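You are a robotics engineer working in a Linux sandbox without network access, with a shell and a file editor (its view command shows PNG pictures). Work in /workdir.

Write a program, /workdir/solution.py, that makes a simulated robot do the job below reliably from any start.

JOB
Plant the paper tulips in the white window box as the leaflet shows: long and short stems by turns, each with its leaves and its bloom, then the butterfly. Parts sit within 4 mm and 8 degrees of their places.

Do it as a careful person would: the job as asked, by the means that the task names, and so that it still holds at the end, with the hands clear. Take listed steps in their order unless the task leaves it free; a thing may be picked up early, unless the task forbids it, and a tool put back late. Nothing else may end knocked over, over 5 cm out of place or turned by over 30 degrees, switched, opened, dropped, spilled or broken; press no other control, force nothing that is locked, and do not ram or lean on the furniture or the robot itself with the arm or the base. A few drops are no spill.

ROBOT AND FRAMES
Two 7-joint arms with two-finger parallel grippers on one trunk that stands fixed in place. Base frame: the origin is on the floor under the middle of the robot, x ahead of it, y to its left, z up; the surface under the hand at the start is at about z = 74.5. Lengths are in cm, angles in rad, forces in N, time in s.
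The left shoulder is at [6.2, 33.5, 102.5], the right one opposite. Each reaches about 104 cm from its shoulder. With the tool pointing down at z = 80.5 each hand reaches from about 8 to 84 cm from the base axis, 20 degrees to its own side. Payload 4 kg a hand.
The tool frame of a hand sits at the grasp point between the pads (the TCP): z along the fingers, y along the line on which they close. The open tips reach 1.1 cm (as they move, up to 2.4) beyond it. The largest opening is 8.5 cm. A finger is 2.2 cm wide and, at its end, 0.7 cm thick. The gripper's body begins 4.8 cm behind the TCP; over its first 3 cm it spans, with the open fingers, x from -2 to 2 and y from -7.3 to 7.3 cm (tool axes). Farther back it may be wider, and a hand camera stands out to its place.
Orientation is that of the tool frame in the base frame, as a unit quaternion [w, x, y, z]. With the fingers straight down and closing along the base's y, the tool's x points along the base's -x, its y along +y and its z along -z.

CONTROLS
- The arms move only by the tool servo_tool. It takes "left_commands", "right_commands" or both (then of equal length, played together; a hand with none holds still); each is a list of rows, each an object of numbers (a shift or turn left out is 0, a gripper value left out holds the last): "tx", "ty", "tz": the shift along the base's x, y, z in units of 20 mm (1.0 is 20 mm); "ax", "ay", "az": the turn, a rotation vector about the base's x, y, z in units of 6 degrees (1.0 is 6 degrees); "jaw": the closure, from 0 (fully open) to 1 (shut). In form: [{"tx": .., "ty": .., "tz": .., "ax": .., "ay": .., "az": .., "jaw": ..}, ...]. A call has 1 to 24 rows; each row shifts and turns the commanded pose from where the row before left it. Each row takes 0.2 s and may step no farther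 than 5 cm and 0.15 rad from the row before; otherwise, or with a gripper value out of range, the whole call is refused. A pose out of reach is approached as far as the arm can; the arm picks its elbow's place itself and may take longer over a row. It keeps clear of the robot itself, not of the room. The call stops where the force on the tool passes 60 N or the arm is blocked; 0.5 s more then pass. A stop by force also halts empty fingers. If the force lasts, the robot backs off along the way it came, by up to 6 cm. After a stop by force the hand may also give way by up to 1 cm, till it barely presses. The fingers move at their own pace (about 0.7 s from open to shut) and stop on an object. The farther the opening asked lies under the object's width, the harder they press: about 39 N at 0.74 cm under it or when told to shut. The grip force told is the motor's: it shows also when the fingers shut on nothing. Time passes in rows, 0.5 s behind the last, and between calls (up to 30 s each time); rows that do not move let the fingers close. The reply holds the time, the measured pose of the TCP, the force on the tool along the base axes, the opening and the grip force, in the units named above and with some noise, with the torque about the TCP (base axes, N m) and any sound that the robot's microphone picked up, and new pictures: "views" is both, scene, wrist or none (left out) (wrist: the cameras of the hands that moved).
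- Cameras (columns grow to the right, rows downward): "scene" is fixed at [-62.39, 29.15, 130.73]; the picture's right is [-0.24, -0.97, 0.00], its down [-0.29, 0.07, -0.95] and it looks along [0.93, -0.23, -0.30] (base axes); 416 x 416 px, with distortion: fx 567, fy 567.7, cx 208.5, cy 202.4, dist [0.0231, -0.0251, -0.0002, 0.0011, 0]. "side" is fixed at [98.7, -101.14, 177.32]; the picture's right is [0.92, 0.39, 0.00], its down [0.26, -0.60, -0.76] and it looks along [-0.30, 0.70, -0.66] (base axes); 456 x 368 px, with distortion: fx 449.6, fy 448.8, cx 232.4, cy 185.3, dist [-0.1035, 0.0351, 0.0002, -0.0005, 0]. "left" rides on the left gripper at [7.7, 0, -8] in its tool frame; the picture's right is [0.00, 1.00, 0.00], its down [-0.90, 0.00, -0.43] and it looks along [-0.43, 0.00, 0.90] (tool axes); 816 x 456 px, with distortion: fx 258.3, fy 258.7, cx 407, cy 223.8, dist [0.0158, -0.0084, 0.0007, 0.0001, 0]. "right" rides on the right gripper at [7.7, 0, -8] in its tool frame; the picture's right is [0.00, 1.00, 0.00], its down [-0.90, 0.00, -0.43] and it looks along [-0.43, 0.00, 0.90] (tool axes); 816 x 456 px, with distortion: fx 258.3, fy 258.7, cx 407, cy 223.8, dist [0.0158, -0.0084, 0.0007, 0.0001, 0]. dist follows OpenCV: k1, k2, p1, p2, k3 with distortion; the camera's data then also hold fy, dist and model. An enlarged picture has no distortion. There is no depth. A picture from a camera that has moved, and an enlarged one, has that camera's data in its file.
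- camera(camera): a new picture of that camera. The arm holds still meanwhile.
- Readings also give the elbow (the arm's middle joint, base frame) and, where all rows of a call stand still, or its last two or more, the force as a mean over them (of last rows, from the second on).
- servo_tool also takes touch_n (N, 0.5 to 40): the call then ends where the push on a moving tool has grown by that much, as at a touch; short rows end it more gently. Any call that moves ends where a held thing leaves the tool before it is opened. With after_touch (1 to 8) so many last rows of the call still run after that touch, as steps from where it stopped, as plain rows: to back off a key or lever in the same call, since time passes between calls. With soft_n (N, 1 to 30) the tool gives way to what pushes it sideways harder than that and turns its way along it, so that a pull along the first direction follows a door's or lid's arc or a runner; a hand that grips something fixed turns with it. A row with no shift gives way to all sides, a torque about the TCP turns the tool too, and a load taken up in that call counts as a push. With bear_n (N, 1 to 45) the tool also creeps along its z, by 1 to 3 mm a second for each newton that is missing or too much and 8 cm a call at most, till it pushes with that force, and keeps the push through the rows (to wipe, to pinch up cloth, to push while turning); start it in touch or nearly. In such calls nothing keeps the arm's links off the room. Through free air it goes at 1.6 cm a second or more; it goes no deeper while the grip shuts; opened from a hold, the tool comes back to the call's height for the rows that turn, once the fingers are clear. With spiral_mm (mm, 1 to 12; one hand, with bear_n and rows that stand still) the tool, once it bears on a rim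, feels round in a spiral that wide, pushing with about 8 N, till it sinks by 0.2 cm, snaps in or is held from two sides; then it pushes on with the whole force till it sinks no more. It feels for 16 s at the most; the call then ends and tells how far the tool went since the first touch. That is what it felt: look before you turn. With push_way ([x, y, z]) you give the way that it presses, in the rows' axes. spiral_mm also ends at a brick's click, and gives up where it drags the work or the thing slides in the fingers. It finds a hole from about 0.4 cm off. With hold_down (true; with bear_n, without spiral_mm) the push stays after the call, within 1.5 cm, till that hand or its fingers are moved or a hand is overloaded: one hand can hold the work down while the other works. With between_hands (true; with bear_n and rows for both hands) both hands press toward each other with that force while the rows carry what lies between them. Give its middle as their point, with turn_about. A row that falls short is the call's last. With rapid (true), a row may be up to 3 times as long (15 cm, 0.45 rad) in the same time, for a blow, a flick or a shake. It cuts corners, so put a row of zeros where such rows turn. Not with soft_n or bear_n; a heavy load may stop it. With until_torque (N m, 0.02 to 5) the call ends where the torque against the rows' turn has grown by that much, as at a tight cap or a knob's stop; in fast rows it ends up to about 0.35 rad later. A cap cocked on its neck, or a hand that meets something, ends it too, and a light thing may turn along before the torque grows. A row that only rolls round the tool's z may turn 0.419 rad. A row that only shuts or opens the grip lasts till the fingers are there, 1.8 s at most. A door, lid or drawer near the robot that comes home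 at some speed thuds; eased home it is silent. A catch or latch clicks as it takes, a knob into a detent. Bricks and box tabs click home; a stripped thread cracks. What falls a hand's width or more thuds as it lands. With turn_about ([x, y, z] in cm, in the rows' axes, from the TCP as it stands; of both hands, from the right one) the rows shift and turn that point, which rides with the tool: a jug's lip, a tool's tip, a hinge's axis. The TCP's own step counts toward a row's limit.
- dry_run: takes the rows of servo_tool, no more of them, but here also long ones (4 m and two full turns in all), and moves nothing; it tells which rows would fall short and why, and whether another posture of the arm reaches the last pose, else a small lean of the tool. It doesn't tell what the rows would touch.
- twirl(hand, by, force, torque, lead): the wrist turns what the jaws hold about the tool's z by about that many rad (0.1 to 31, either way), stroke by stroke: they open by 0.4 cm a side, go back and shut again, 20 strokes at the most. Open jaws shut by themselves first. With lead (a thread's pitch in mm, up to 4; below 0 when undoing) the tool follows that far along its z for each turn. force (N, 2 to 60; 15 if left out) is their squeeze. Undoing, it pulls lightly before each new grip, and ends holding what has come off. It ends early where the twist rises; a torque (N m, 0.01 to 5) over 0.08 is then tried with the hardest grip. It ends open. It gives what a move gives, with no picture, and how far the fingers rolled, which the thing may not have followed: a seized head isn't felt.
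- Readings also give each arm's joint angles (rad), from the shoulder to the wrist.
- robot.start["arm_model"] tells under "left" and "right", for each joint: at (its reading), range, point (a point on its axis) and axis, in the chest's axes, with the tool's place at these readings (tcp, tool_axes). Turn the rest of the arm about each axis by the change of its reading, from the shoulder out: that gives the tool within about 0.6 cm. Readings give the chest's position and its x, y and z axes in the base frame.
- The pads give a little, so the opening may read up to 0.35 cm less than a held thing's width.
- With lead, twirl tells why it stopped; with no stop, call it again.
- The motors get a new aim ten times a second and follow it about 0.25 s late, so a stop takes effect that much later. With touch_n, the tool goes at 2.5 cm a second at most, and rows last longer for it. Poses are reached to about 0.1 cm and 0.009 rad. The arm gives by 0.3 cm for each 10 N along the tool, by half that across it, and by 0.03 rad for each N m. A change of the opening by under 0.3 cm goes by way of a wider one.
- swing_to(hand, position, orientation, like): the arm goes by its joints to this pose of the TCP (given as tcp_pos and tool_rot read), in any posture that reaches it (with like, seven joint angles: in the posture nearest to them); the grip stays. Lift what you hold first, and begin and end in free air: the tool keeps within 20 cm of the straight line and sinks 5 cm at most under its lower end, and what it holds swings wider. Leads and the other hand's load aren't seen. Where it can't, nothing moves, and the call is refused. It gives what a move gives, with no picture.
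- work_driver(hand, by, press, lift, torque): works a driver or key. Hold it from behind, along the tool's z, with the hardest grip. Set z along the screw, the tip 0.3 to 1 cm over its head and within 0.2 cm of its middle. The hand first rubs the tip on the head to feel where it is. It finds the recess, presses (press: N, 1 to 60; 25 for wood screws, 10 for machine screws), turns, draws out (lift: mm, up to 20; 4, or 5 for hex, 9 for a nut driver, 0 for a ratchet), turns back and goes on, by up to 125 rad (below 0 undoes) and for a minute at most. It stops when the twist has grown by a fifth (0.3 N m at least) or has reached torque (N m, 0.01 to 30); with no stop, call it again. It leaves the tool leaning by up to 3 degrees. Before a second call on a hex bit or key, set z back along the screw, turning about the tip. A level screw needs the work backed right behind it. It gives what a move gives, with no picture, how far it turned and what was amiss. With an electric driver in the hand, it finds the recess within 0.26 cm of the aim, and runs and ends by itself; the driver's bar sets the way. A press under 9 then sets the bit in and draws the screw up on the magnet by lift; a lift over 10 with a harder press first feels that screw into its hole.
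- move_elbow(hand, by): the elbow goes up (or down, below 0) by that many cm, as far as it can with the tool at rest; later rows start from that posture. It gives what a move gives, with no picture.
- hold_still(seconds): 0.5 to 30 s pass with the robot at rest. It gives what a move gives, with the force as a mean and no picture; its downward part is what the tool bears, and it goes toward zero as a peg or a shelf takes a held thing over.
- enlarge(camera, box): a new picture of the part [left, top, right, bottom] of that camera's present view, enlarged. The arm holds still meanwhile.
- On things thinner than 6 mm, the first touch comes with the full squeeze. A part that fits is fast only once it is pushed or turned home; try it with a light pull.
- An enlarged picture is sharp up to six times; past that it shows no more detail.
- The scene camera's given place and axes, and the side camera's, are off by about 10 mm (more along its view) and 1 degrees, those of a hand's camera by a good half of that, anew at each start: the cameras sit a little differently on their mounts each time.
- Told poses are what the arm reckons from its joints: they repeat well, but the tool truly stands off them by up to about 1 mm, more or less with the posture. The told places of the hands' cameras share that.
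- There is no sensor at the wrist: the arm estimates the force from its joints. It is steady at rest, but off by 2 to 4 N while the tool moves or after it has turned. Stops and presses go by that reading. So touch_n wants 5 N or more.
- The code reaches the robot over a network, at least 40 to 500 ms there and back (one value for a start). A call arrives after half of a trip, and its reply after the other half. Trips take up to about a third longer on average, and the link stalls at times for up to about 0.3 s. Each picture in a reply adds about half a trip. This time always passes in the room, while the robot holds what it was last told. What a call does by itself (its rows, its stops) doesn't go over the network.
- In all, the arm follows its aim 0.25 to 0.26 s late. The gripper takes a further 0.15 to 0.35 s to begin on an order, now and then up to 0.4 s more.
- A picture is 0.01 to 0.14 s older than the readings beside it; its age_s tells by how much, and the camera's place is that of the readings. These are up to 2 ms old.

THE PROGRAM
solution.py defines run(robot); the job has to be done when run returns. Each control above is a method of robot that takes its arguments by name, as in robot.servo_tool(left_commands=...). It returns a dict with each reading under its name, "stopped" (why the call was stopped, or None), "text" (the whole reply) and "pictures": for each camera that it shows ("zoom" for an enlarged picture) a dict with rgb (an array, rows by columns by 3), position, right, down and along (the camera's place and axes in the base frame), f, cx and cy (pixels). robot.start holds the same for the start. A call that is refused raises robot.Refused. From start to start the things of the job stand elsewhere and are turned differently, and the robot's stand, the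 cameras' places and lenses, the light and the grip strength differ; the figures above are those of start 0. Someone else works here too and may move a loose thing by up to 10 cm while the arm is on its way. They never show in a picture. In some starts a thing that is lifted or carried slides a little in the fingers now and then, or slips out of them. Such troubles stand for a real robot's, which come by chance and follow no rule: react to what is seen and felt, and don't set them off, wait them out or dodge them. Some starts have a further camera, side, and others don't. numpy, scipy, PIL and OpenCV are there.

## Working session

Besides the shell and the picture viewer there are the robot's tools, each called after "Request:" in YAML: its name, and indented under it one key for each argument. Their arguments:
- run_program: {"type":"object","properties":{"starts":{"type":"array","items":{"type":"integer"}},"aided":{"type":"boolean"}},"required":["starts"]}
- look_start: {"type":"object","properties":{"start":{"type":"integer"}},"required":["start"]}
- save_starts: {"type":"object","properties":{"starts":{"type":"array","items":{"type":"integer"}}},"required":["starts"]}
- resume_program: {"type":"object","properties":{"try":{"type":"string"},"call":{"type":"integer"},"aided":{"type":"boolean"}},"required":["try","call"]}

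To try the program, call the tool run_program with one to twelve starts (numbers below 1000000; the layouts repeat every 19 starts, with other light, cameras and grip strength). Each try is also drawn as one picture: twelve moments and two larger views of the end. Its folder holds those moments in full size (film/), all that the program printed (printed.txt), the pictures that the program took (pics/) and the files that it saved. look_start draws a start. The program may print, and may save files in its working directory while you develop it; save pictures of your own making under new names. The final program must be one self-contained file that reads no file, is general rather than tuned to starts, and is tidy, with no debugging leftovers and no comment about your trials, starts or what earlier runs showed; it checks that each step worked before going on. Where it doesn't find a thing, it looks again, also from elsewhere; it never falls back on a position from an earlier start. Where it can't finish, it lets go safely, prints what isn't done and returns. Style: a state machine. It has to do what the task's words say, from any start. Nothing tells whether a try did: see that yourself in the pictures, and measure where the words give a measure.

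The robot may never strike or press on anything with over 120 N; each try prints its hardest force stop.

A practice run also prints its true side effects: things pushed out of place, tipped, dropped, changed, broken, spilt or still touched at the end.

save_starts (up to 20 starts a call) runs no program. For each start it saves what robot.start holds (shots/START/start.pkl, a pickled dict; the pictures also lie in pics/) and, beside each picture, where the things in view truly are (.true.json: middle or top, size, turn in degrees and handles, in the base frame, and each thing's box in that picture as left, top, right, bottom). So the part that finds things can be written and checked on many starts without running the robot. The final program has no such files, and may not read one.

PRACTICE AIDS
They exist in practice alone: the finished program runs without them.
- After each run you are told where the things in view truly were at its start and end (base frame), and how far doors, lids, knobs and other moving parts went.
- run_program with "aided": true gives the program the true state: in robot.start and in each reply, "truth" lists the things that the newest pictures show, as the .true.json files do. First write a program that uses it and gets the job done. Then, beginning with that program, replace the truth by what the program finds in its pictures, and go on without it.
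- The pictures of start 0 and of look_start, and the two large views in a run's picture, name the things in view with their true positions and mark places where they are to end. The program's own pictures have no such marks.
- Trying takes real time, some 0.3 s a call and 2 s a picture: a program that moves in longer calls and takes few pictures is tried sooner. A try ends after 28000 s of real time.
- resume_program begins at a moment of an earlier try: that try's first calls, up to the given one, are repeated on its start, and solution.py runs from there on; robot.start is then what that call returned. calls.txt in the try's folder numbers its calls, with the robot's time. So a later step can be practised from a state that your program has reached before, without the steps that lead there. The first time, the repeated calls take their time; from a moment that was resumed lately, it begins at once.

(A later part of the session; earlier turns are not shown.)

```bash
cd /workdir; cat src/h_plan.py
```

```text
# ---------------------------------------------------------------------------------------------
# Grips, and routes that bring a part to its goal

STAND_OFF = 5.5


@dataclass(eq=False)
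class Grip:
    """A way to hold a part: the tool's pose in the part's frame, the width between the pads, the opening
    to come with, and the motion, in the tool frame, by which the part lines up as the pads close."""
    hold: np.ndarray
    width: float
    opening: float
    cost: float = 0
    for_planting: bool = True
    lining_up: np.ndarray = field(default_factory=pose)


def can_straddle(grip, points):
    """Whether the open hand comes to a grip without meeting the part, given by points."""
    way_in = np.array([backed(grip.hold, distance) for distance in (0, 1.5, 3, 4.5)])
    return bool(cloud_gap(hand_shape(grip.opening), way_in, points).min() > 0.25)


def pinches(shape, contact, depth, width, cost, for_planting=True, lined_up=None, play=1.2):
    """The grips at a contact frame, with the finger tips depth beyond it, that the shape itself allows.
    If the pads come askew, lined_up is where the contact frame lies once they have closed."""
    grips = []
    for side in turns_about_z(2):
        offset = pose((depth - tip_reach(width)) * Z) @ side
        lining_up = inverse((contact if lined_up is None else lined_up) @ offset) @ contact @ offset
        grip = Grip(contact @ offset, width, round(width + play, 1), cost, for_planting, lining_up)
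        grips += [grip] * can_straddle(grip, shape.skin)
    return grips


def leaning(spot, tilt, heading=0):
    """A contact frame that closes along x. Its fingers point down, leaning toward y by tilt degrees."""
    return pose(spot) @ turn(Z, heading) @ turn(X, tilt) @ frame((0, 0, 0), X, -Z)


def rod_depth(tilt, inset):
    """The depth at which the pads' leading corner is inset beyond a rod's axis."""
    return (inset - PAD_WIDTH / 2 * abs(np.cos(np.radians(tilt)))) / np.sin(np.radians(tilt))


@lru_cache(maxsize=None)
def grips_for(shape):
    options = []
    if shape in STEMS:
        top = shape.corners[:, 2].max()
        options += [(leaning((0, 0, top - 1.5), tilt), 1.2, 1.0, tilt / 60) for tilt in (0, 15, 30, 45, 60, 90)]
        options += [(leaning((0, 0, top - below), tilt), rod_depth(tilt, 0.38), 1.0, 2.5 + abs(tilt - 90) / 30)
                    for below in (2.5, 5) for tilt in (45, 65, 90)]
    elif shape is BUTTERFLY:
        options += [(leaning((0, 0, height), tilt, heading), rod_depth(tilt, inset), 0.8, cost + abs(tilt - 80) / 80)
                    for height, inset, cost in ((5.4, 1.3, 0), (5.0, 0.7, 0.5), (5.6, 0.38, 1.2), (3.0, 0.7, 2), (5.2, 0.22, 3))
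                    for tilt in (35, 50, 70, 90, 115) for heading in range(0, 360, 15)]
    elif shape is BLOOM:
        options += [(leaning((0, 0, 2.2), tilt), 0.7, 3.55, abs(tilt - 45) / 70) for tilt in range(0, 181, 15)]
    else:
        options += leaf_pinches()
    return [grip for option in options for grip in pinches(shape, *option)]


def leaf_pinches():
    """A leaf pair is held by the two edges of a blade, by a blade's faces, or by its sleeve."""
    waist, blade = (0, -1.67, 4.43), frame((0, 2.3, 5.1), (0, 0.93, -0.365), (0, -0.365, -0.93))
    for tilt, heading in product((0, 15, 30, 42, 55, 68, 80, 90), (0, -13, 13, -26, 26)):
        yield leaning(waist, tilt, heading), 0.9, 2.55, abs(tilt - 50) / 60 + abs(heading) / 8, True, leaning(waist, tilt)
    for swing in range(-90, 91, 15):
        yield blade @ turn(Y, swing), 1.0, 0.7, 1.5
    for swing, roll in product((-30, -15, 0, 15, 30), (22, 40)):
        near_tip = blade @ pose(-0.3 * Z)
        yield near_tip @ turn(Y, swing) @ turn(X, roll), 0.9, 0.7, 2 + roll / 15, False, near_tip @ turn(Y, swing), 1.5 + roll / 40
    for sign in (-1, 1):
        for swing in (45, 60, 75, 90):
            yield blade @ turn(Y, sign * swing), rod_depth(swing, 0.85), 0.7, 2
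        for (swing, inset), outward in product(((105, 0.7), (120, 0.7), (134, 0.7), (140, 0.58), (144, 0.42)), (-0.3, 0.2, 0.8)):
            corner = blade @ pose((sign * inset, 0, -outward)) @ turn(Y, sign * swing)
            yield corner @ pose(sign * PAD_WIDTH / 2 * X), 0, 0.7, swing / 25 + outward - 2 * inset, False
    for tilt in range(90, 181, 15):
        yield leaning((0, 0, 1.3), tilt), 0.6, 2.05, 1, False


def makeshift_grips(part):
    """Grips from above, of any kind, whose pads close on opposite points of the part as it lies."""
    leans = [np.eye(4)] + [spin @ turn(Y, tilt) @ inverse(spin) for tilt in (12, 25, 40, 55, 70) for spin in turns_about_z(12)]
    turns = inverse(pose(axes=part.place[:3, :3])) @ np.array([lean @ spin @ turn(X, 180) for lean in leans for spin in turns_about_z(12)])
    skin, grips = part.shape.skin, []
    for target, depth in product(Shape.thin_out(np.vstack([part.shape.core, part.shape.points]), 2.2), (0.25, 0.9)):
        target = skin[length(skin - target) < length(skin - target).min() + 1.3].mean(0)
        tips = moved(turns, target + depth * turns[:, :3, 2])
        x, y, z = np.moveaxis(carry(inverse(tips), skin), -1, 0)
        under = (np.abs(x) < PAD_WIDTH / 2) & (z < 0) & (z > -PAD_LENGTH)
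        rows, low, high = np.arange(len(tips)), np.where(under, y, 9).argmin(1), np.where(under, y, -9).argmax(1)
        width, middle = y[rows, high] - y[rows, low], (y[rows, high] + y[rows, low]) / 2
        skew = np.hypot(x[rows, high] - x[rows, low], z[rows, high] - z[rows, low]) / (width + 0.5)
        inner = np.where(under & (z < -0.25), y, np.nan)
        taper = width - (np.fmax.reduce(inner, 1) - np.fmin.reduce(inner, 1))
        for i in np.flatnonzero((width > 0.4) & (width < 6.5) & (skew < 0.8) & (taper < 0.15)):
            opening = np.ceil(width[i] / 0.7 + 1) * 0.7
            hold = tips[i] @ pose((0, middle[i], -tip_reach(width[i])))
            grips.append(Grip(hold, width[i], round(opening, 1), 3 + width[i] + 3 * skew[i] + length(target - part.shape.middle) / 3, False))
    return [grip for grip in grips if can_straddle(grip, part.shape.points)]


@dataclass(eq=False)
class Station:
    """A place for a part, the shift that takes the part from there clear of all else, the cost of using it,
    and the motion by which the part settles when it is let go there."""
    place: np.ndarray
    lift: np.ndarray
    cost: float = 0
    settling: np.ndarray = field(default_factory=pose)

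    @classmethod
    def at(cls, place, shape, obstacles, aside=np.zeros(3), **details):
        lifts = aside + np.arange(1.5, 19, 0.5)[:, None] * Z
        gaps = obstacles.gap(carry(place, shape.points) + lifts[:, None]).min(1)
        return cls(place, lifts[(gaps >= min(1.1, gaps.max() - 0.1)).argmax()], **details)

    @classmethod
    def of(cls, part, scene, obstacles):
        """The station that a part is at. From under the leaflet it has to be drawn out sideways."""
        (left, _, _), (right, _, _) = LEAFLET[0]
        x, behind, _ = carry(inverse(scene.kit @ LEAFLET_LEAN), part.points).T
        under = x[(behind > 0.3) & (x > left - 0.7) & (x < right + 0.7)]
        aside = min(left - 0.9 - under.max(), right + 0.9 - under.min(), key=abs) if len(under) else 0
        return cls.at(part.place, part.shape, obstacles, aside * scene.kit[:3, 0])

    def way_out(self, tool):
        """The tool poses that take the part away from here."""
        sideways = [0.7 * Z, self.lift * (1, 1, 0) + 0.7 * Z] if self.lift[:2].any() else []
        return [moved(tool, shift) for shift in (*sideways, self.lift + 0.5 * Z)]


def tool_costs(arms, tools, lifts, opening, obstacles):
    """What it costs each arm to come to each tool pose along the fingers, and to lift from it."""
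    gap, cost = np.full(len(tools), 2.0), np.zeros((len(arms), len(tools)))
    stops = [tools, backed(tools, STAND_OFF), moved(tools, lifts), backed(tools, STAND_OFF / 2)]
    stops += [moved(tools, lifts * (1, 1, share)) for share in (0.25, 0.5, 0.75)]
    if lifts[:, :2].any():
        stops += [moved(tools, lifts * (share, share, 0) + 0.7 * Z) for share in np.linspace(0.1, 1, 10)]
    for number, stop in enumerate(stops):
        for some in np.array_split(np.flatnonzero(np.isfinite(cost).any(0)), len(tools) // 3000 + 1):
            gap[some] = np.minimum(gap[some], obstacles.hand_gap(stop[some], opening))
            cost[:, gap < 0.25] = np.inf
            some = some[gap[some] >= 0.25]
            for row, arm in zip(cost, arms if number < 3 and len(some) else ()):
                strain, elbows = best_postures(arm.side, stop[some])
                row[some] += np.where(obstacles.arm_gap(stop[some], elbows) > 1.5, strain / 4, np.inf)
    return cost + np.maximum(1.4 - gap, 0) ** 2 * 1.5


def access(arms, symmetries, stations, grips, obstacles):
    """Tool poses by station, grip and symmetry, and each arm's cost for them."""
    holds = symmetries @ np.array([grip.hold for grip in grips])[:, None]
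    tools = np.array([station.place for station in stations])[:, None, None] @ holds
    lifts = np.broadcast_to(np.array([station.lift for station in stations])[:, None, None], (*tools.shape[:3], 3))
    openings = np.array([[grip.opening] for grip in grips])
    cost = np.full((len(arms), *tools.shape[:3]), np.inf)
    for opening in np.unique(openings):
        some = (openings == opening) & (tools[..., 2, 2] < 0.2)
        keys = np.round(np.c_[tools[some].reshape(-1, 16), lifts[some]] + 1e-4, 2)
        _, first, again = np.unique(keys, axis=0, return_index=True, return_inverse=True)
        cost[:, some] = tool_costs(arms, tools[some][first], lifts[some][first], opening, obstacles)[:, again.ravel()]
    return tools, cost


def brink(spots):
    """How near to the table's edge spots of the kit's frame are: 1 at the edge, 0 from 13 cm inward."""
    low, high = np.array(TABLE)[:, :2]
    return np.maximum(1 - np.minimum(spots[..., :2] - low, high - spots[..., :2]).min(-1) / 13, 0)


def free_spots(scene, obstacles, count):
    """Roomy spots on the mat, in front of the box and beside it."""
    spots = np.array([(x, y, 0) for x in np.arange(-9, 47) for y in np.arange(-17.5, 4)])
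    room = obstacles.tree.query(carry(scene.kit, spots + 2.5 * Z))[0]
    room = np.minimum(room, Boxes([block(*WINDOW_BOX)]).gap(spots + Z) - 1)
    merit = np.minimum(room, 6.5) - length(carry(scene.kit, spots) - (55, -15, 75)) / 15 - 4 * brink(spots)
    chosen = []
    for index in np.argsort(-merit):
        if room[index] > 2.8 and len(chosen) < count and all(length(spots[index] - spot) > 9 for spot in chosen):
            chosen.append(spots[index])
    return chosen


def rack_places(shape, last_hole):
    """Places for a rod in the rack, or in the box's last hole: where it is let go, where it settles, and the cost.
    The butterfly leans in the rack's wide holes."""
    waist, lean = pose(RACK_LEVEL / 2 * Z), turn(X, -8 if shape is BUTTERFLY else 0)
    for spin in turns_about_z(24 if shape is BUTTERFLY else 1):
        for place in (pose(hole - RACK_LEVEL * Z) @ spin for hole in RACK_HOLES[[0, 2, 4]]):
            yield place, place @ waist @ lean @ inverse(waist), 5.5
        if last_hole:
            place = pose(HOLES[-1] - HOLE_DEPTH * Z) @ spin
            yield place, place, 4.5


def mat_places(scene, shape, obstacles, rest):
    """The like on the mat, for a part that rests this way up. One that is to lie is let go a little
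    above the mat, which leaves the hand room."""
    resting = moved(rest, -carry(rest, shape.middle) * (1, 1, 0) - carry(rest, shape.corners)[:, 2].min() * Z)
    upright = rest[2, 2] > 0.999
    for spot, spin in product(free_spots(scene, obstacles, 3 if shape in RODS else 5), turns_about_z(12 if upright else 8)):
        place = pose(spot) @ spin @ resting
        yield (place, place, 4) if upright else (moved(place, 0.9 * Z), place, 7)


def clear_stations(scene, shape, obstacles, places):
    """Stations at those of the places where the part has room."""
    stations = []
    for place, rest, cost in places:
        points = carry(scene.kit @ rest, shape.points)
        above = points[points[:, 2] > scene.kit[2, 3] + (SOIL_LEVEL + 1 if place[2, 2] > 0.99 and shape in RODS else 0.8)]
        if min(obstacles.gap(above).min(initial=9), obstacles.tree.query(points)[0].min()) > 0.7:
            settling, cost = scene.kit @ rest @ inverse(scene.kit @ place), cost + 3 * brink(carry(rest, shape.middle))
            stations.append(Station.at(scene.kit @ place, shape, obstacles, cost=cost, settling=settling))
    return stations


def way_stations(scene, shape, obstacles, last_hole):
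    """Places where a part can be put down, upright or lying, to be gripped anew."""
    upright = rack_places(shape, last_hole) if shape in RODS else mat_places(scene, shape, obstacles, shape.rests[0])
    return clear_stations(scene, shape, obstacles, chain(upright, mat_places(scene, shape, obstacles, shape.rests[1])))


@dataclass(eq=False)
class Pick:
    cost: float
    arm: Arm
    tool: np.ndarray
    grip: Grip

    def resembles(self, arms, tools):
        """Which of these arms at these tool poses would make much the same pick."""
        alike = (angle_between(tools, self.tool) < 20) & (length(tools[..., :3, 3] - self.tool[:3, 3]) < 2)
        return np.array([alike & (arm is self.arm) for arm in arms])


class Route:
    """The ways to bring a part to a goal: at once, or with stops to grip it anew. With no goal, out of the way."""

    UNKNOWN = 30

    def __init__(self, scene, arms, part, goal=None, grips=None):
        self.scene, self.arms, self.part, self.shape, self.symmetries = scene, arms, part, part.shape, part.shape.symmetries
        self.obstacles, self.grips = scene.obstacles(but=[part]), grips or grips_for(part.shape)
        self.origin = Station.of(part, scene, self.obstacles)
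        self.goal = None if goal is None else Station.at(goal, self.shape, self.obstacles)
        self.grip_costs = np.array([[grip.cost + arm.reluctance for grip in self.grips] for arm in arms])

    def access(self, stations, grips=None, arms=None):
        return access(arms or self.arms, self.symmetries, stations, grips or self.grips, self.obstacles)

    @cached_property
    def plantings(self):
        """The tool poses that plant the part, by grip and symmetry, and each arm's cost for them."""
        tools, cost = self.access([self.goal])
        return tools[0], np.where(np.c_[[grip.for_planting for grip in self.grips]], cost[:, 0], np.inf)

    @property
    def direct(self):
        """The cost of planting at once, by arm and grip."""
        return np.full(self.grip_costs.shape, np.inf) if self.goal is None else self.plantings[1].min(-1)

    @cached_property
    def detours(self):
        """The way stations, the cost of going on from each, and the cost by arm and grip of going by them."""
        stations = way_stations(self.scene, self.shape, self.obstacles, self.shape is BUTTERFLY and bool(self.goal))
        if not stations:
            return [], np.empty(0), self.direct
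        settled = [Station(station.settling @ station.place, station.lift) for station in stations]
        arrive, depart, onward = self.access(stations)[1].min(-1), self.access(settled)[1].min(-1), self.direct
        for _ in range(2):
            leave = (depart + (self.grip_costs + (onward if self.goal else 0))[:, None]).min((0, 2))
            leave = np.minimum(leave, self.UNKNOWN) + [station.cost for station in stations]
            onward = np.minimum(self.direct, (arrive + leave[:, None]).min(1))
        return stations, leave, onward

    def onward_costs(self, tools, roundabout):
        """The cost of the rest of the way from picks at these tool poses, by arm, grip and symmetry."""
        onward = np.full((len(self.arms), *tools.shape[:2]), np.inf)
        if self.goal:
            turning = angle_between(tools[:, :, None], self.plantings[0][:, None]) / 300
            onward = (self.plantings[1][:, :, None] + turning).min(-1)
        return np.minimum(onward, self.detours[2][..., None] + 0.6) if roundabout else onward

    def picks(self, roundabout, failed):
        """Different ways to pick the part up, best first. Those like the failed ones cost more."""
        tools, cost = (values.squeeze(axis) for values, axis in zip(self.access([self.origin]), (0, 1)))
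        total = cost + self.grip_costs[..., None] + self.onward_costs(tools, roundabout and np.isfinite(cost).any())
        for pick in failed:
            total += 5 * pick.resembles(self.arms, tools)
        picks = []
        while len(picks) < 8 and np.isfinite(total).any():
            a, g, s = np.unravel_index(total.argmin(), total.shape)
            picks.append(Pick(total[a, g, s], self.arms[a], tools[g, s], self.grips[g]))
            total[picks[-1].resembles(self.arms, tools)] = np.inf
        return picks

    def drops(self, arm, grip, tool):
        """Lists of stations to put the part at, each with a tool pose, best first: the goal, then the way stations."""
        def options(stations, onward, count):
            tools, cost = self.access(stations, [grip], [arm])
            total = cost[0, :, 0] + np.c_[onward] + angle_between(tools[:, 0], tool) / 200
            best = np.unravel_index(np.argsort(total, axis=None)[:min(np.isfinite(total).sum(), count)], total.shape)
            return [(stations[i], tools[i, 0, s]) for i, s in zip(*best)]

        if self.goal and grip.for_planting:
            yield options([self.goal], [0], 6)
        if self.detours[0]:
            yield options(*self.detours[:2], 8)

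    def sequels(self, pick):
        """Series of tool poses that take the part from a pick all the way to a station."""
        for station, tool in next(filter(None, self.drops(pick.arm, pick.grip, pick.tool)), [])[:3]:
            yield [*self.origin.way_out(pick.tool), moved(tool, station.lift + 2 * Z), tool]


class Twist(Route):
    """The ways to set a part straight while it stays on its stem or in its hole."""

    def __init__(self, scene, arms, part, goal):
        super().__init__(scene, arms, part, goal, [grip for grip in grips_for(part.shape) if grip.for_planting])
        self.origin = Station(part.place, np.zeros(3))

    def places(self):
        return straight_path([self.part.place, self.shape.most_like(self.goal.place, self.part.place)], 0.5, 0.15)

    def onward_costs(self, tools, roundabout):
        places = self.places()[1:]
        cost = self.access([Station(place, np.zeros(3)) for place in places])[1]
        return (np.maximum.accumulate(cost, 1) + angle_between(places, places[-1])[:, None, None] / 4).min(1)

    def course(self, pick, tool):
        """The tool poses that take the part from where it is toward the goal, as far as they are clear."""
        tools = self.places() @ inverse(self.part.place) @ tool
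        cost = tool_costs([pick.arm], tools[1:], np.zeros((len(tools) - 1, 3)), pick.grip.opening, self.obstacles)[0]
        return list(tools[:1 + np.argmin([*np.isfinite(cost), False])])

    def sequels(self, pick):
        yield self.course(pick, pick.tool)


class Rescue(Route):
    """The ways to take a part that no proper grip can reach, and to lay it down in the open as it lay."""

    def __init__(self, scene, arms, part):
        super().__init__(scene, arms, part, grips=makeshift_grips(part))
        self.symmetries, self.rest = np.eye(4)[None], pose(axes=(inverse(scene.kit) @ part.place)[:3, :3])

    @cached_property
    def detours(self):
        stations = clear_stations(self.scene, self.shape, self.obstacles, mat_places(self.scene, self.shape, self.obstacles, self.rest))
        return stations, np.array([station.cost for station in stations]), np.zeros(self.grip_costs.shape)


def part_above(scene, part, place):
    """A part that is in the way of lifting this one from a place, or of lowering it there; or None."""
    points, guided = carry(place, part.shape.points), scene.mouth(part, place) is not None
    for other in scene.located(but=[part]):
        if scene.mouth(other, other.place) is None or guided and other.shape not in RODS:
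            apart = other.points[:, None] - points
            rises = apart[length(apart[..., :2]) < 0.4][:, 2]
            if (rises > 0).any() and (guided or np.median(rises) > 0 and rises.min() < 2.5):
                return other
    return None


# ---------------------------------------------------------------------------------------------
# The leaflet's steps


@dataclass(eq=False)
class Task:
    """A part of this name at this place in the kit's frame, on the stem that another task plants."""
    name: str
    shape: Shape
    hole: int
    place: np.ndarray
    stem: "Task" = None

    def errors(self, part, scene):
        """How far a part is from this task's place, in cm and in degrees."""
        goal = scene.kit @ self.place
        place = self.shape.most_like(part.place, goal)
        angle = np.degrees(np.arccos(min(place[2, 2], 1))) if self.shape in STEMS else angle_between(place, goal)
        return length(carry(place, self.shape.middle) - carry(goal, self.shape.middle)), angle

    def doer(self, scene):
        """The part that sits in this task's place, or None."""
        for part in scene.located():
            if part.name == self.name and np.less(self.errors(part, scene), (0.36, 6.5)).all():
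                return part
        return None


def leaflet():
    """The tasks in their order: long stems, short stems, leaves, blooms, and the butterfly."""
    feet = [pose(hole - HOLE_DEPTH * Z) for hole in HOLES]
    stems = {hole: Task("long stem", LONG_STEM, hole, feet[hole]) for hole in (0, 2, 4)}
    stems.update({hole: Task("short stem", SHORT_STEM, hole, feet[hole]) for hole in (1, 3)})
    leaves = [Task("leaf pair", LEAF, hole, pose(HOLES[hole]), stems[hole]) for hole in range(5)]
    blooms = [Task(f"{BLOOM_ORDER[hole]} bloom", BLOOM, hole,
                   moved(feet[hole], 2 * stems[hole].shape.core - SOCKET_DEPTH * Z), stems[hole]) for hole in (1, 3, 0, 2, 4)]
    return [*stems.values(), *leaves, *blooms, Task("butterfly", BUTTERFLY, 5, feet[5] @ turn(Z, 180))]


TASKS = leaflet()
```

```bash
cd /workdir; cat src/i_watch.py; cat ksim.py; cat off.py
```

```text
# ---------------------------------------------------------------------------------------------
# Watching the table

SAFE_HEIGHT = 18


def looking_at(target, distance, heading, dip):
    """The tool pose whose camera sees the target, above the fingers, from a distance, by heading and dip."""
    camera = turn(Z, heading) @ turn(Y, dip) @ frame(-distance * X, -Z, X) @ turn(X, -12)
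    return moved(camera, target) @ inverse(CAMERA_MOUNT)


def sightlines(tools, opening, points, screens):
    """The ways from the camera at each tool pose to each point, and how well the point would show, up to 1."""
    cameras = tools @ CAMERA_MOUNT
    local, rays = carry(inverse(cameras), points), points - cameras[:, None, :3, 3]
    framed = (np.abs(local[..., :2]) < local[..., 2:] * (1.25, 0.72)).all(-1)
    hand = hand_shape(round(opening, 1))
    for row, tool, camera in zip(framed, tools, cameras):
        row &= ~hand.hide(CAMERA_MOUNT[:3, 3], carry(inverse(tool), points)) & ~screens.hide(camera[:3, 3], points)
    return unit(rays), framed * np.clip((62 - length(rays)) / 32, 0, 1)


def vantages(arm, points, earlier, scene):
    """Tool poses for a view of the points, the one that adds most to the earlier views first."""
    options = product(Shape.thin_out(points, 14), (30, 38), range(0, 360, 24), (45, 60, 75, 90))
    tools = np.array([looking_at(*option) for option in options])
    strain, elbows = best_postures(arm.side, tools)
    obstacles = scene.obstacles(keep_above=SAFE_HEIGHT)
    usable = np.isfinite(strain)
    usable[usable] = obstacles.hand_gap(tools[usable], arm.width) > 2.5
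    usable[usable] = obstacles.arm_gap(tools[usable], elbows[usable]) > 3
    if not usable.any():
        return []
    tools, strain = tools[usable], strain[usable]
    rays, gain = sightlines(tools, arm.width, points, scene.screens())
    for view in earlier:
        old_rays, seen = sightlines(view.tool[None], view.opening, points, scene.screens())
        gain *= (1 - seen * np.exp(-(length(rays - old_rays) / 0.45) ** 2)) * 0.55 ** seen
        gain *= 1 - 0.4 * np.exp(-(angle_between(tools, view.tool)[:, None] / 30) ** 2)
    merit = gain.sum(1) / (gain.sum(1).max() + 1e-9) - strain / 8 - angle_between(tools, arm.tool) / 1200
    return list(tools[np.argsort(-merit)[:10]])


def look(arm, scene, held=None):
    """Takes a view. The parts that it shows in their places keep it; those that it shows gone are doubted."""
    view = arm.photograph()
    for part in scene.located(but=[held]) if arm.calibrated else ():
        if view.contains(view.project(part.middle)[0], -40) and length(part.middle - view.eye) < 50:
            sight = Sight(view, part, part.place, scene)
            tally = sight.tally(part.place, 0.2 + part.leeway)
            if tally.confirms:
                part.keep(sight)
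            elif tally.refutes:
                part.doubt(view)
    return view


def tour(arm, scene, points, count, earlier=()):
    """The earlier views, and so many more of the points from above all parts."""
    views = list(earlier)
    arm.withdraw(max(scene.kit[2, 3] + SAFE_HEIGHT + 1 - arm.lowest, 0) * Z, scene.obstacles())
    for _ in range(count):
        obstacles = scene.obstacles(keep_above=min(SAFE_HEIGHT, arm.lowest - scene.kit[2, 3] - 1.5))
        for tool in vantages(arm, points, views, scene):
            try:
                arm.travel(tool, obstacles)
            except NoWay:
                continue
            views.append(look(arm, scene))
            break
    return views


def table_points(scene):
    """Points all over the table and its neighbour's near end, and on the rack."""
    points = [(x, y, 2) for x in range(-22, 66, 6) for y in range(-21, 28, 6)]
    points = carry(scene.kit, [*points, *RACK_HOLES + 11 * Z])
    return points[Boxes(scene.fixtures()).gap(points) > 0]


def align_camera(arm, views, scene):
    """Trims a camera's calibration until the located parts' outlines lie on their edges in the views."""
    for reach in (0.8, 0.5, 0.3, 0.3, 0.2, 0.2):
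        rows = np.vstack([np.diag([3, 3, 3, 100, 100, 100, 0])[:6]] + [
            Sight(view, part, part.place, scene).equations(part.place, reach, view.camera)
            for view in views for part in scene.located() if view.contains(view.project(part.middle)[0])])
        step = np.linalg.lstsq(rows[:, :6], rows[:, 6], rcond=None)[0]
        arm.camera_error = arm.camera_error @ inverse(twisted(np.eye(4), step, np.zeros(3)))


def free_holes(scene):
    """The holes with no part in or on them."""
    holes = np.vstack([HOLES, RACK_HOLES])
    return holes[scene.obstacles().tree.query(carry(scene.kit, holes + 1.5 * Z))[0] > 1.2]


def is_still_seated(part, views, scene):
    """Whether a part that was in a hole or on a stem may be taken to be there, if a little off."""
    tallies = [Sight(view, part, part.place, scene).tally(part.place, 0.45) for view in views]
    return scene.mouth(part, part.place) is not None and sum(t.confirms for t in tallies) >= sum(t.refutes for t in tallies)


def reseat(part, views, scene):
    """Gives a seated part another turn or height only where the views bear that out much better."""
    sights = [Sight(view, part, part.place, scene) for view in views]
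    former = sum(tally.agreeing - tally.failing for tally in (sight.tally(part.place) for sight in sights))
    match = Match(part, part.place, views, scene)
    if part.shape not in STEMS and not match.convinces:
        match = match.improved(np.outer(np.arange(0.4, 2 * np.pi / len(part.shape.symmetries) - 0.2, 0.4), np.eye(6)[5]))
    if match.passes and match.score > former + 25:
        match.adopt()
    elif not part.sights:
        part.sights = [sight for sight in sights if sight.tally(part.place, 0.2).confirms][-6:]


def reconsider(scene, views, doubted=()):
    """Settles the doubted parts by these views, and looks for the missing ones.
    A loose part that fits poorly where it was is searched for afresh."""
    fallbacks = []
    for part in doubted:
        former, part.doubted = part.place, False
        if is_still_seated(part, views, scene):
            reseat(part, views, scene)
        elif (match := Match(part, former, views, scene)).convinces:
            match.adopt()
        else:
            part.place, part.sights = None, []
            fallbacks.append(match)
        if part.place is None or part.shape.distance(part.place, former) > 0.4:
            part.alarms = []
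    missing = scene.missing()
    search(scene, views)
    for match in fallbacks:
        if match.part.place is None and match.passes and all(length(match.middle - other.middle) > 2 for other in scene.located()):
            match.adopt()
    for part in missing:
        if part.place is not None:
            Match(part, part.place, views, scene).adopt()


"""Kinematic stand-in: the real planner and state machine, perfect perception."""
exec(open('/workdir/off.py').read())
import traceback
def world(s):
    out=[]
    for p in true_parts(s):
        t=p.t
        if p.place is None:
            R=turn(Z,t['yaw']+180)@(turn(X,-t['tilt']) if p.shape is BUTTERFLY else turn(Y,t['tilt']))
            if p.shape is LEAF and R[:3,2]@true_kit(s)[:3,0]<0: R=turn(Z,180)@R
            p.place=moved(R,np.array(t['centre'])-carry(R,(p.shape.corners.min(0)+p.shape.corners.max(0))/2))
        out.append(p)
    return out
class Refused(Exception): pass
class Fake:
    Refused=Refused
    def __init__(s,n):
        s.start=pickle.load(open(f'/workdir/shots/{n%19}/start.pkl','rb'));s.t=0;s.held=None;s.swings=0;s.log=[]
        s.j={h:np.array(s.start[h+'_joint angles']) for h in SHOULDERS};s.w={h:8.52 for h in SHOULDERS}
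        s.cmd={h:arm_frames(h,s.j[h])[0] for h in SHOULDERS};s.start=s.reply();s.min=(9,);s.truth={};s.carry=[]
    def reply(s,stopped=None):
        R={'stopped':stopped}
        for h in SHOULDERS:
            T=arm_frames(h,s.j[h])[0];x,y,z,w=Rotation.from_matrix(T[:3,:3]).as_quat()
            R.update({h+'_tool_rot':[w,x,y,z],h+'_tcp_pos':T[:3,3],h+'_joint angles':s.j[h],h+'_grip_width':s.w[h],h+'_wrist_force':[0,0,0]})
        return R
    def check(s,h,tools):
        if JOB.scene.kit is None or not s.truth: return
        tools=np.array(tools);free=STATE[0] not in('grasp','twist','lift','insert','push_home','set_down','release','try_again','put_down','nudge')
        S=Scene();S.kit=JOB.scene.kit
        for p,q in zip(S.parts,JOB.scene.parts): p.place=None if (s.held and q is s.held[0]) or (not free and q is JOB.part) else s.truth.get(q)
        g=S.obstacles().hand_gap(tools,s.w[h],carry(s.held[1],s.held[0].shape.points) if s.held and free else None).min()
        if g<s.min[0]: s.min=(round(float(g),2),STATE[0],JOB.route and JOB.part.name)
        if s.held:
            s.truth[s.held[0]]=tools[-1]@s.held[1]
            if free: s.carry+=list(carry(inverse(S.kit),carry(tools@s.held[1],[s.held[0].shape.middle])[:,0]))
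    def servo_tool(s,left_commands=None,right_commands=None,touch_n=None):
        h='left' if left_commands else 'right';tools=[];stopped=None
        for r in left_commands or right_commands:
            s.t+=0.2;g=lambda k:r.get(k,0);T=s.cmd[h];step=np.r_[2*g('tx'),2*g('ty'),2*g('tz'),np.radians(6)*np.array([g('ax'),g('ay'),g('az')])]
            assert length(step[:3])<=5 and length(step[3:])<=.15
            if 'jaw' in r:
                w=(1-r['jaw'])*FULL_OPENING
                if STATE[0]=='grasp': s.held=(JOB.part,JOB.pick.grip.lining_up@inverse(T)@s.truth[JOB.part]);w=JOB.pick.grip.width
                elif s.held:
                    s.truth[s.held[0]]=(JOB.station.settling if JOB.station else np.eye(4))@T@s.held[1];s.held=None
                s.w[h]=w
            T=twisted(T,step,T[:3,3])
            if touch_n and s.held and STATE[0] in('push_home','set_down') and step[2]<0 and (T@s.held[1])[2,3]<JOB.spot[2,3]-.01:
                T=moved(T,(JOB.spot[2,3]-(T@s.held[1])[2,3])*Z);stopped='touch'
            for G in straight_path([s.cmd[h],T],1.5)[1:]:
                j=s.j[h].copy()
                for _ in range(25):
                    tool,axes,points=arm_frames(h,j);e=np.r_[(G[:3,3]-tool[:3,3])/100,rotation_between(tool,G)]
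                    if length(e*(5,5,5,1,1,1))<.0003: break
                    J=np.vstack([np.cross(axes,tool[:3,3]-points).T/100,axes.T]);d=J.T@np.linalg.solve(J@J.T+1e-5*np.eye(6),e)
                    j=np.clip(j+d/max(1,np.abs(d).max()/.2),JOINT_LOW,JOINT_HIGH)
                s.j[h]=j;tools.append(arm_frames(h,j)[0])
            s.cmd[h]=T
            if stopped: break
        if length(tools[-1][:3,3]-s.cmd[h][:3,3])>.5: s.log.append('short in '+STATE[0])
        s.cmd[h]=tools[-1];s.t+=.8;s.check(h,tools);return s.reply(stopped)
    def swing_to(s,hand,position,orientation,like):
        tools=np.array([arm_frames(hand,j)[0] for j in np.linspace(s.j[hand],like,25)]);p=tools[:,:3,3]
        if p[:,2].min()<min(p[0,2],p[-1,2])-5: s.log.append('refused');raise Refused('sinks')
        s.j[hand]=np.array(like);s.cmd[hand]=tools[-1];s.t+=3;s.swings+=1;s.log+=['heldswing']*bool(s.held);s.check(hand,tools);return s.reply()
class FakeView:
    def __init__(s,arm): s.tool,s.opening=arm.tool,arm.width
Arm.photograph=lambda s,points=None:FakeView(s)
def find_kit(v): return true_kit(N)
def calibrate(arm,views,kit,holes,kit_is_known): arm.calibrated=True;return kit
def look(arm,scene,held=None):
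    for p in scene.located(): p.sights=[1]
    return FakeView(arm)
def reconsider(scene,views,doubted=()):
    if not RB.truth:
        W=world(N)
        for p in scene.parts:
            q=next(q for q in W if q.shape is p.shape and q.colour==p.colour);W.remove(q);RB.truth[p]=q.place
        SETUP(JOB,RB)
    for p in scene.parts: p.place,p.doubted,p.sights=RB.truth[p],False,[1]
def align_camera(*a): pass
def refit(part,place,sights,scene): return RB.truth[part]
def fit_held(view,part,scene): return RB.truth[part]@twisted(np.eye(4),RNG.normal(size=6)*(.05,.05,.05,.01,.01,.01),part.shape.core)
def fit_gripped(view,part,scene): return RB.truth[part]
def hole_pixel(*a): return None
class Sight:
    def __init__(s,*a): pass
    def tally(s,*a): return Tally(9,0,1)
STATE=[''];OUT=[];NW=[]
def kp(J,p): return carry(inverse(J.scene.kit),p).round().astype(int)
def desc(J,T):
    z=J.scene.kit[:3,:3].T@T[:3,2];return 't%d a%d'%(np.degrees(np.arccos(np.clip(-z[2],-1,1))),np.degrees(np.arctan2(z[1],z[0])))
_tr=Arm.travel
def travel(self,goal,obstacles,opening=None,load=None,then=(),low=False):
    st=(0,self.side,self.tool,self.joints,self.width,goal,obstacles.solids.blocks,obstacles.points,opening,load,then)
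    try: _tr(self,goal,obstacles,opening,load,then,low)
    except NoWay: low or len(then)>2 or OUT.append('  NOWAY%d %s'%(len(NW),STATE[0]));NW.append(st);raise
Arm.travel=travel
def wrap(name):
    f=getattr(Job,name)
    def g(J):
        STATE[0]=name;nx=f(J)
        if name=='grasp':
            k=J.pick;J.npick+=1
            if k.cost>3 or VERB: OUT.append('  pick %s%s %s c%.1f w%.1f %s%s'%(J.part.name,kp(J,J.part.middle),k.arm.side[0],k.cost,k.grip.width,desc(J,k.tool),'' if J.route.goal else ' CLEAR'))
        if name=='bring' and J.station is not J.route.goal: OUT.append('    -> %s%s up%.1f %s'%('ORIGIN' if J.station is J.route.origin else '',kp(J,J.spot[:3,3]),J.spot[2,2],desc(J,J.spot@inverse(J.hold))))
        return nx
    g.__name__=name;setattr(Job,name,g)
for _n in 'clear_hands find_box survey inspect hunt choose take_arm approach verify grasp twist lift bring aim insert push_home try_again set_down put_down release recover finish nudge'.split():
    if hasattr(Job,_n): wrap(_n)
VERB=bool(__import__("os").environ.get("V"))
def simulate(n,setup=lambda J,R:None,seed=0,tag=''):
    global N,RB,JOB,SETUP,RNG
    N,SETUP,RNG=n,setup,np.random.default_rng(seed);OUT.clear();NW.clear();t0=time.process_time();RB=Fake(n);JOB=Job(RB);JOB.npick=0
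    import io,contextlib;buf=io.StringIO()
    with contextlib.redirect_stdout(buf):
        try: JOB.run()
        except Exception: print(traceback.format_exc()[-900:])
    c=np.array(RB.carry).reshape(-1,3);off=((c[:,0]<-24)|(c[:,1]<-23)&(c[:,0]<53)).mean() if len(c) else 0
    txt=buf.getvalue().strip().split('\n');ok='planted' in txt[-1]
    pickle.dump(NW,open(f'/workdir/tmp/nw{n}{tag}.pkl','wb'))
    head='%s L%d%s picks %d t %d swings %d gap %s carry n %d z %.0f/%.0f off %.2f cpu %d %s'%('OK ' if ok else 'BAD',n,tag,JOB.npick,RB.t,RB.swings,RB.min,len(c),c[:,2].mean() if len(c) else 0,c[:,2].max(initial=0),off,time.process_time()-t0,dict(Counter(RB.log)) or '')
    return ok,head,OUT[:24]+txt[:-1][:6]+([] if ok else txt[-1:])
if __name__=='__main__':
    for n in map(int,sys.argv[1:]):
        ok,h,o=simulate(n);print(h);print('\n'.join(o),flush=True)
import glob,pickle,json,time,sys,types
exec(''.join(open(f).read() for f in sorted(glob.glob('/workdir/src/[a-z]_*.py'))))
np.set_printoptions(precision=2,suppress=True,linewidth=190)
def truth(s):
    T={}
    for f in glob.glob(f'/workdir/shots/{s%19}/pics/*.true.json'):
        for t in json.load(open(f))['things']: T[(t['name'],tuple(t['centre']))]=t
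    return list(T.values())
def true_kit(s):
    st=[t for t in truth(s) if t['name']=='short paper stem'];yaw=st[0]['yaw'];R=turn(Z,yaw)
    c=np.mean([t['centre'] for t in st],0);c[2]=75.4
    return moved(R,c+carry(R,(14,14,0)))
def mkviews(L,arm):
    V=[]
    for d in L:
        v=View.__new__(View);v.__dict__.update({k:x for k,x in d.items() if k!='tool'});v.arm=arm;V.append(v)
    return V
def load(d,cal=True):
    arm=types.SimpleNamespace(camera_error=np.eye(4),side='right')
    V=mkviews(pickle.load(open(d+'/wide.pkl','rb')),arm);S=Scene();S.kit=find_kit(V[0])
    if cal and S.kit is not None: S.kit=calibrate(arm,V,S.kit,HOLES,False)
    return S,V,arm
RUNS=[d for d in sorted(glob.glob('/workdir/runs/01[01]_*')) if not d.endswith(('t10','t14'))]
def num(d): return int(d.split('start')[-1])
def save(name,ims,cols,scale=1.0):
    ims=[cv2.resize(np.ascontiguousarray(i[...,::-1]),None,fx=scale,fy=scale,interpolation=cv2.INTER_AREA if scale<1 else cv2.INTER_CUBIC) for i in ims]
    H=max(i.shape[0] for i in ims);W=max(i.shape[1] for i in ims);M=np.zeros(((len(ims)+cols-1)//cols*H,cols*W,3),np.uint8)
    for k,i in enumerate(ims): M[k//cols*H:k//cols*H+i.shape[0],k%cols*W:k%cols*W+i.shape[1]]=i
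    cv2.imwrite('/workdir/tmp/'+name,M)
def true_parts(s):
    out=[]
    for t in truth(s):
        n=t['name'];sh=LONG_STEM if 'long' in n else SHORT_STEM if 'short' in n else LEAF if 'leaf' in n else BLOOM if 'tulip' in n else BUTTERFLY
        col='green' if sh in (LONG_STEM,SHORT_STEM,LEAF) else n.split()[0]
        P=moved(turn(Z,t['yaw']),np.array(t['centre'])-t['size'][2]/2*Z) if t['tilt']<5 else None
        p=Part(n,sh,col,P);p.t=t;out.append(p)
    return out
def sil(v,shape,P,pieces=None):
    m=np.zeros(v.rgb.shape[:2],np.uint8)
    for pc in (pieces or shape.pieces):
        cv2.fillConvexPoly(m,cv2.convexHull(np.round(v.project(carry(P,pc))[0]*16).astype(np.int32)),1,shift=4)
    return m
def found(d):
    S,V,arm=load(d);S.kit,pl=pickle.load(open(f'/workdir/tmp/found{num(d)}.pkl','rb'))
    for p,P in zip(S.parts,pl): p.place=P
    return S,V,arm
def crop(v,S,p,P,c=None,span=9,px=220,masks=True):
    c=carry(P,p.shape.middle) if c is None else c
    q,dep=v.project(c);h=span*v.focal/dep;k=px/2/h
    if not v.contains(q,-10): return None
    M=np.array([[k,0,px/2-k*q[0]],[0,k,px/2-k*q[1]]]);im=cv2.warpAffine(v.rgb,M,(px,px),flags=cv2.INTER_CUBIC)
    if masks:
        m=cv2.warpAffine((v.mask(p.colour)*255+v.mask('wood')*(p.shape is BUTTERFLY)*120).astype(np.uint8),M,(px,px),flags=cv2.INTER_NEAREST)
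    if P is not None:
        si=Sight(v,p,P,S);pts,n,o,b,sh=si.edges(P,.45)
        for a,oo,bb in zip(v.project(pts)[0]@M[:,:2].T+M[:,2],o,b): cv2.circle(im,tuple(np.round(a).astype(int).tolist()),1,(255,255,255) if abs(oo)<.05+1.5*bb else (255,0,0),-1)
        t=si.tally(P);cv2.putText(im,'%d/%d %.2f'%(t.agreeing,t.failing,t.shown),(2,12),0,.45,(255,255,0),1)
    return np.vstack([im,np.dstack([m]*3)]) if masks else im
def events(d):
    import os
    out={}
    for e in pickle.load(open(d+'/ev.pkl','rb')):
        if e[0]=='view': out[e[1]]=e
    return out
def state(d,n,E=None):
    e=(E or events(d))[n];_,n,vd,side,kit,pl,ce,pi,tr=e[:9]
    arm=types.SimpleNamespace(camera_error=ce,side=side);v=mkviews([vd],arm)[0]
    f=sorted(glob.glob(d+'/pics/*_zoom.png'),key=lambda f:int(f.split('/')[-1].split('_')[0]))[sorted(E or events(d)).index(n)];v.rgb=cv2.imread(f)[...,::-1].copy();v.n=n
    S=Scene();S.kit=kit
    for p,P in zip(S.parts,pl): p.place=P
    return S,v,(S.parts[pi] if pi is not None else None),tr
def tpose(tr,part):
    T=tr['things'] if isinstance(tr,dict) else tr
    key={'long':'long','shor':'short','leaf':'leaf','butt':'butterfly'}.get(part.name[:4],part.colour)
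    c=carry(part.place,(part.shape.corners.min(0)+part.shape.corners.max(0))/2)
    t=min((t for t in T if key in t['name']),key=lambda t:length(np.array(t['centre'])-c))
    return t,moved(part.place,t['centre']-c)
def show(v,S,p,P,px=300,pad=1.25):
    q=v.project(carry(P,p.shape.corners))[0];c=(q.min(0)+q.max(0))/2;h=np.ptp(q,axis=0).max()/2*pad;k=px/2/h
    M=np.array([[k,0,px/2-k*c[0]],[0,k,px/2-k*c[1]]]);im=cv2.warpAffine(v.rgb,M,(px,px),flags=cv2.INTER_CUBIC)
    si=Sight(v,p,P,S);pts,n,o,b,sh=si.edges(P,.45)
    for a,oo,bb in zip(v.project(pts)[0]@M[:,:2].T+M[:,2],o,b): cv2.circle(im,tuple(np.round(a).astype(int).tolist()),1,(255,255,255) if abs(oo)<.05+1.5*bb else (255,0,0),-1)
    t=si.tally(P);cv2.putText(im,'%d %d/%d %.2f'%(v.n,t.agreeing,t.failing,t.shown),(2,12),0,.45,(255,255,0),1)
    return im
def match_from(p,P,V,S): return Match(p,P,V,S)
```

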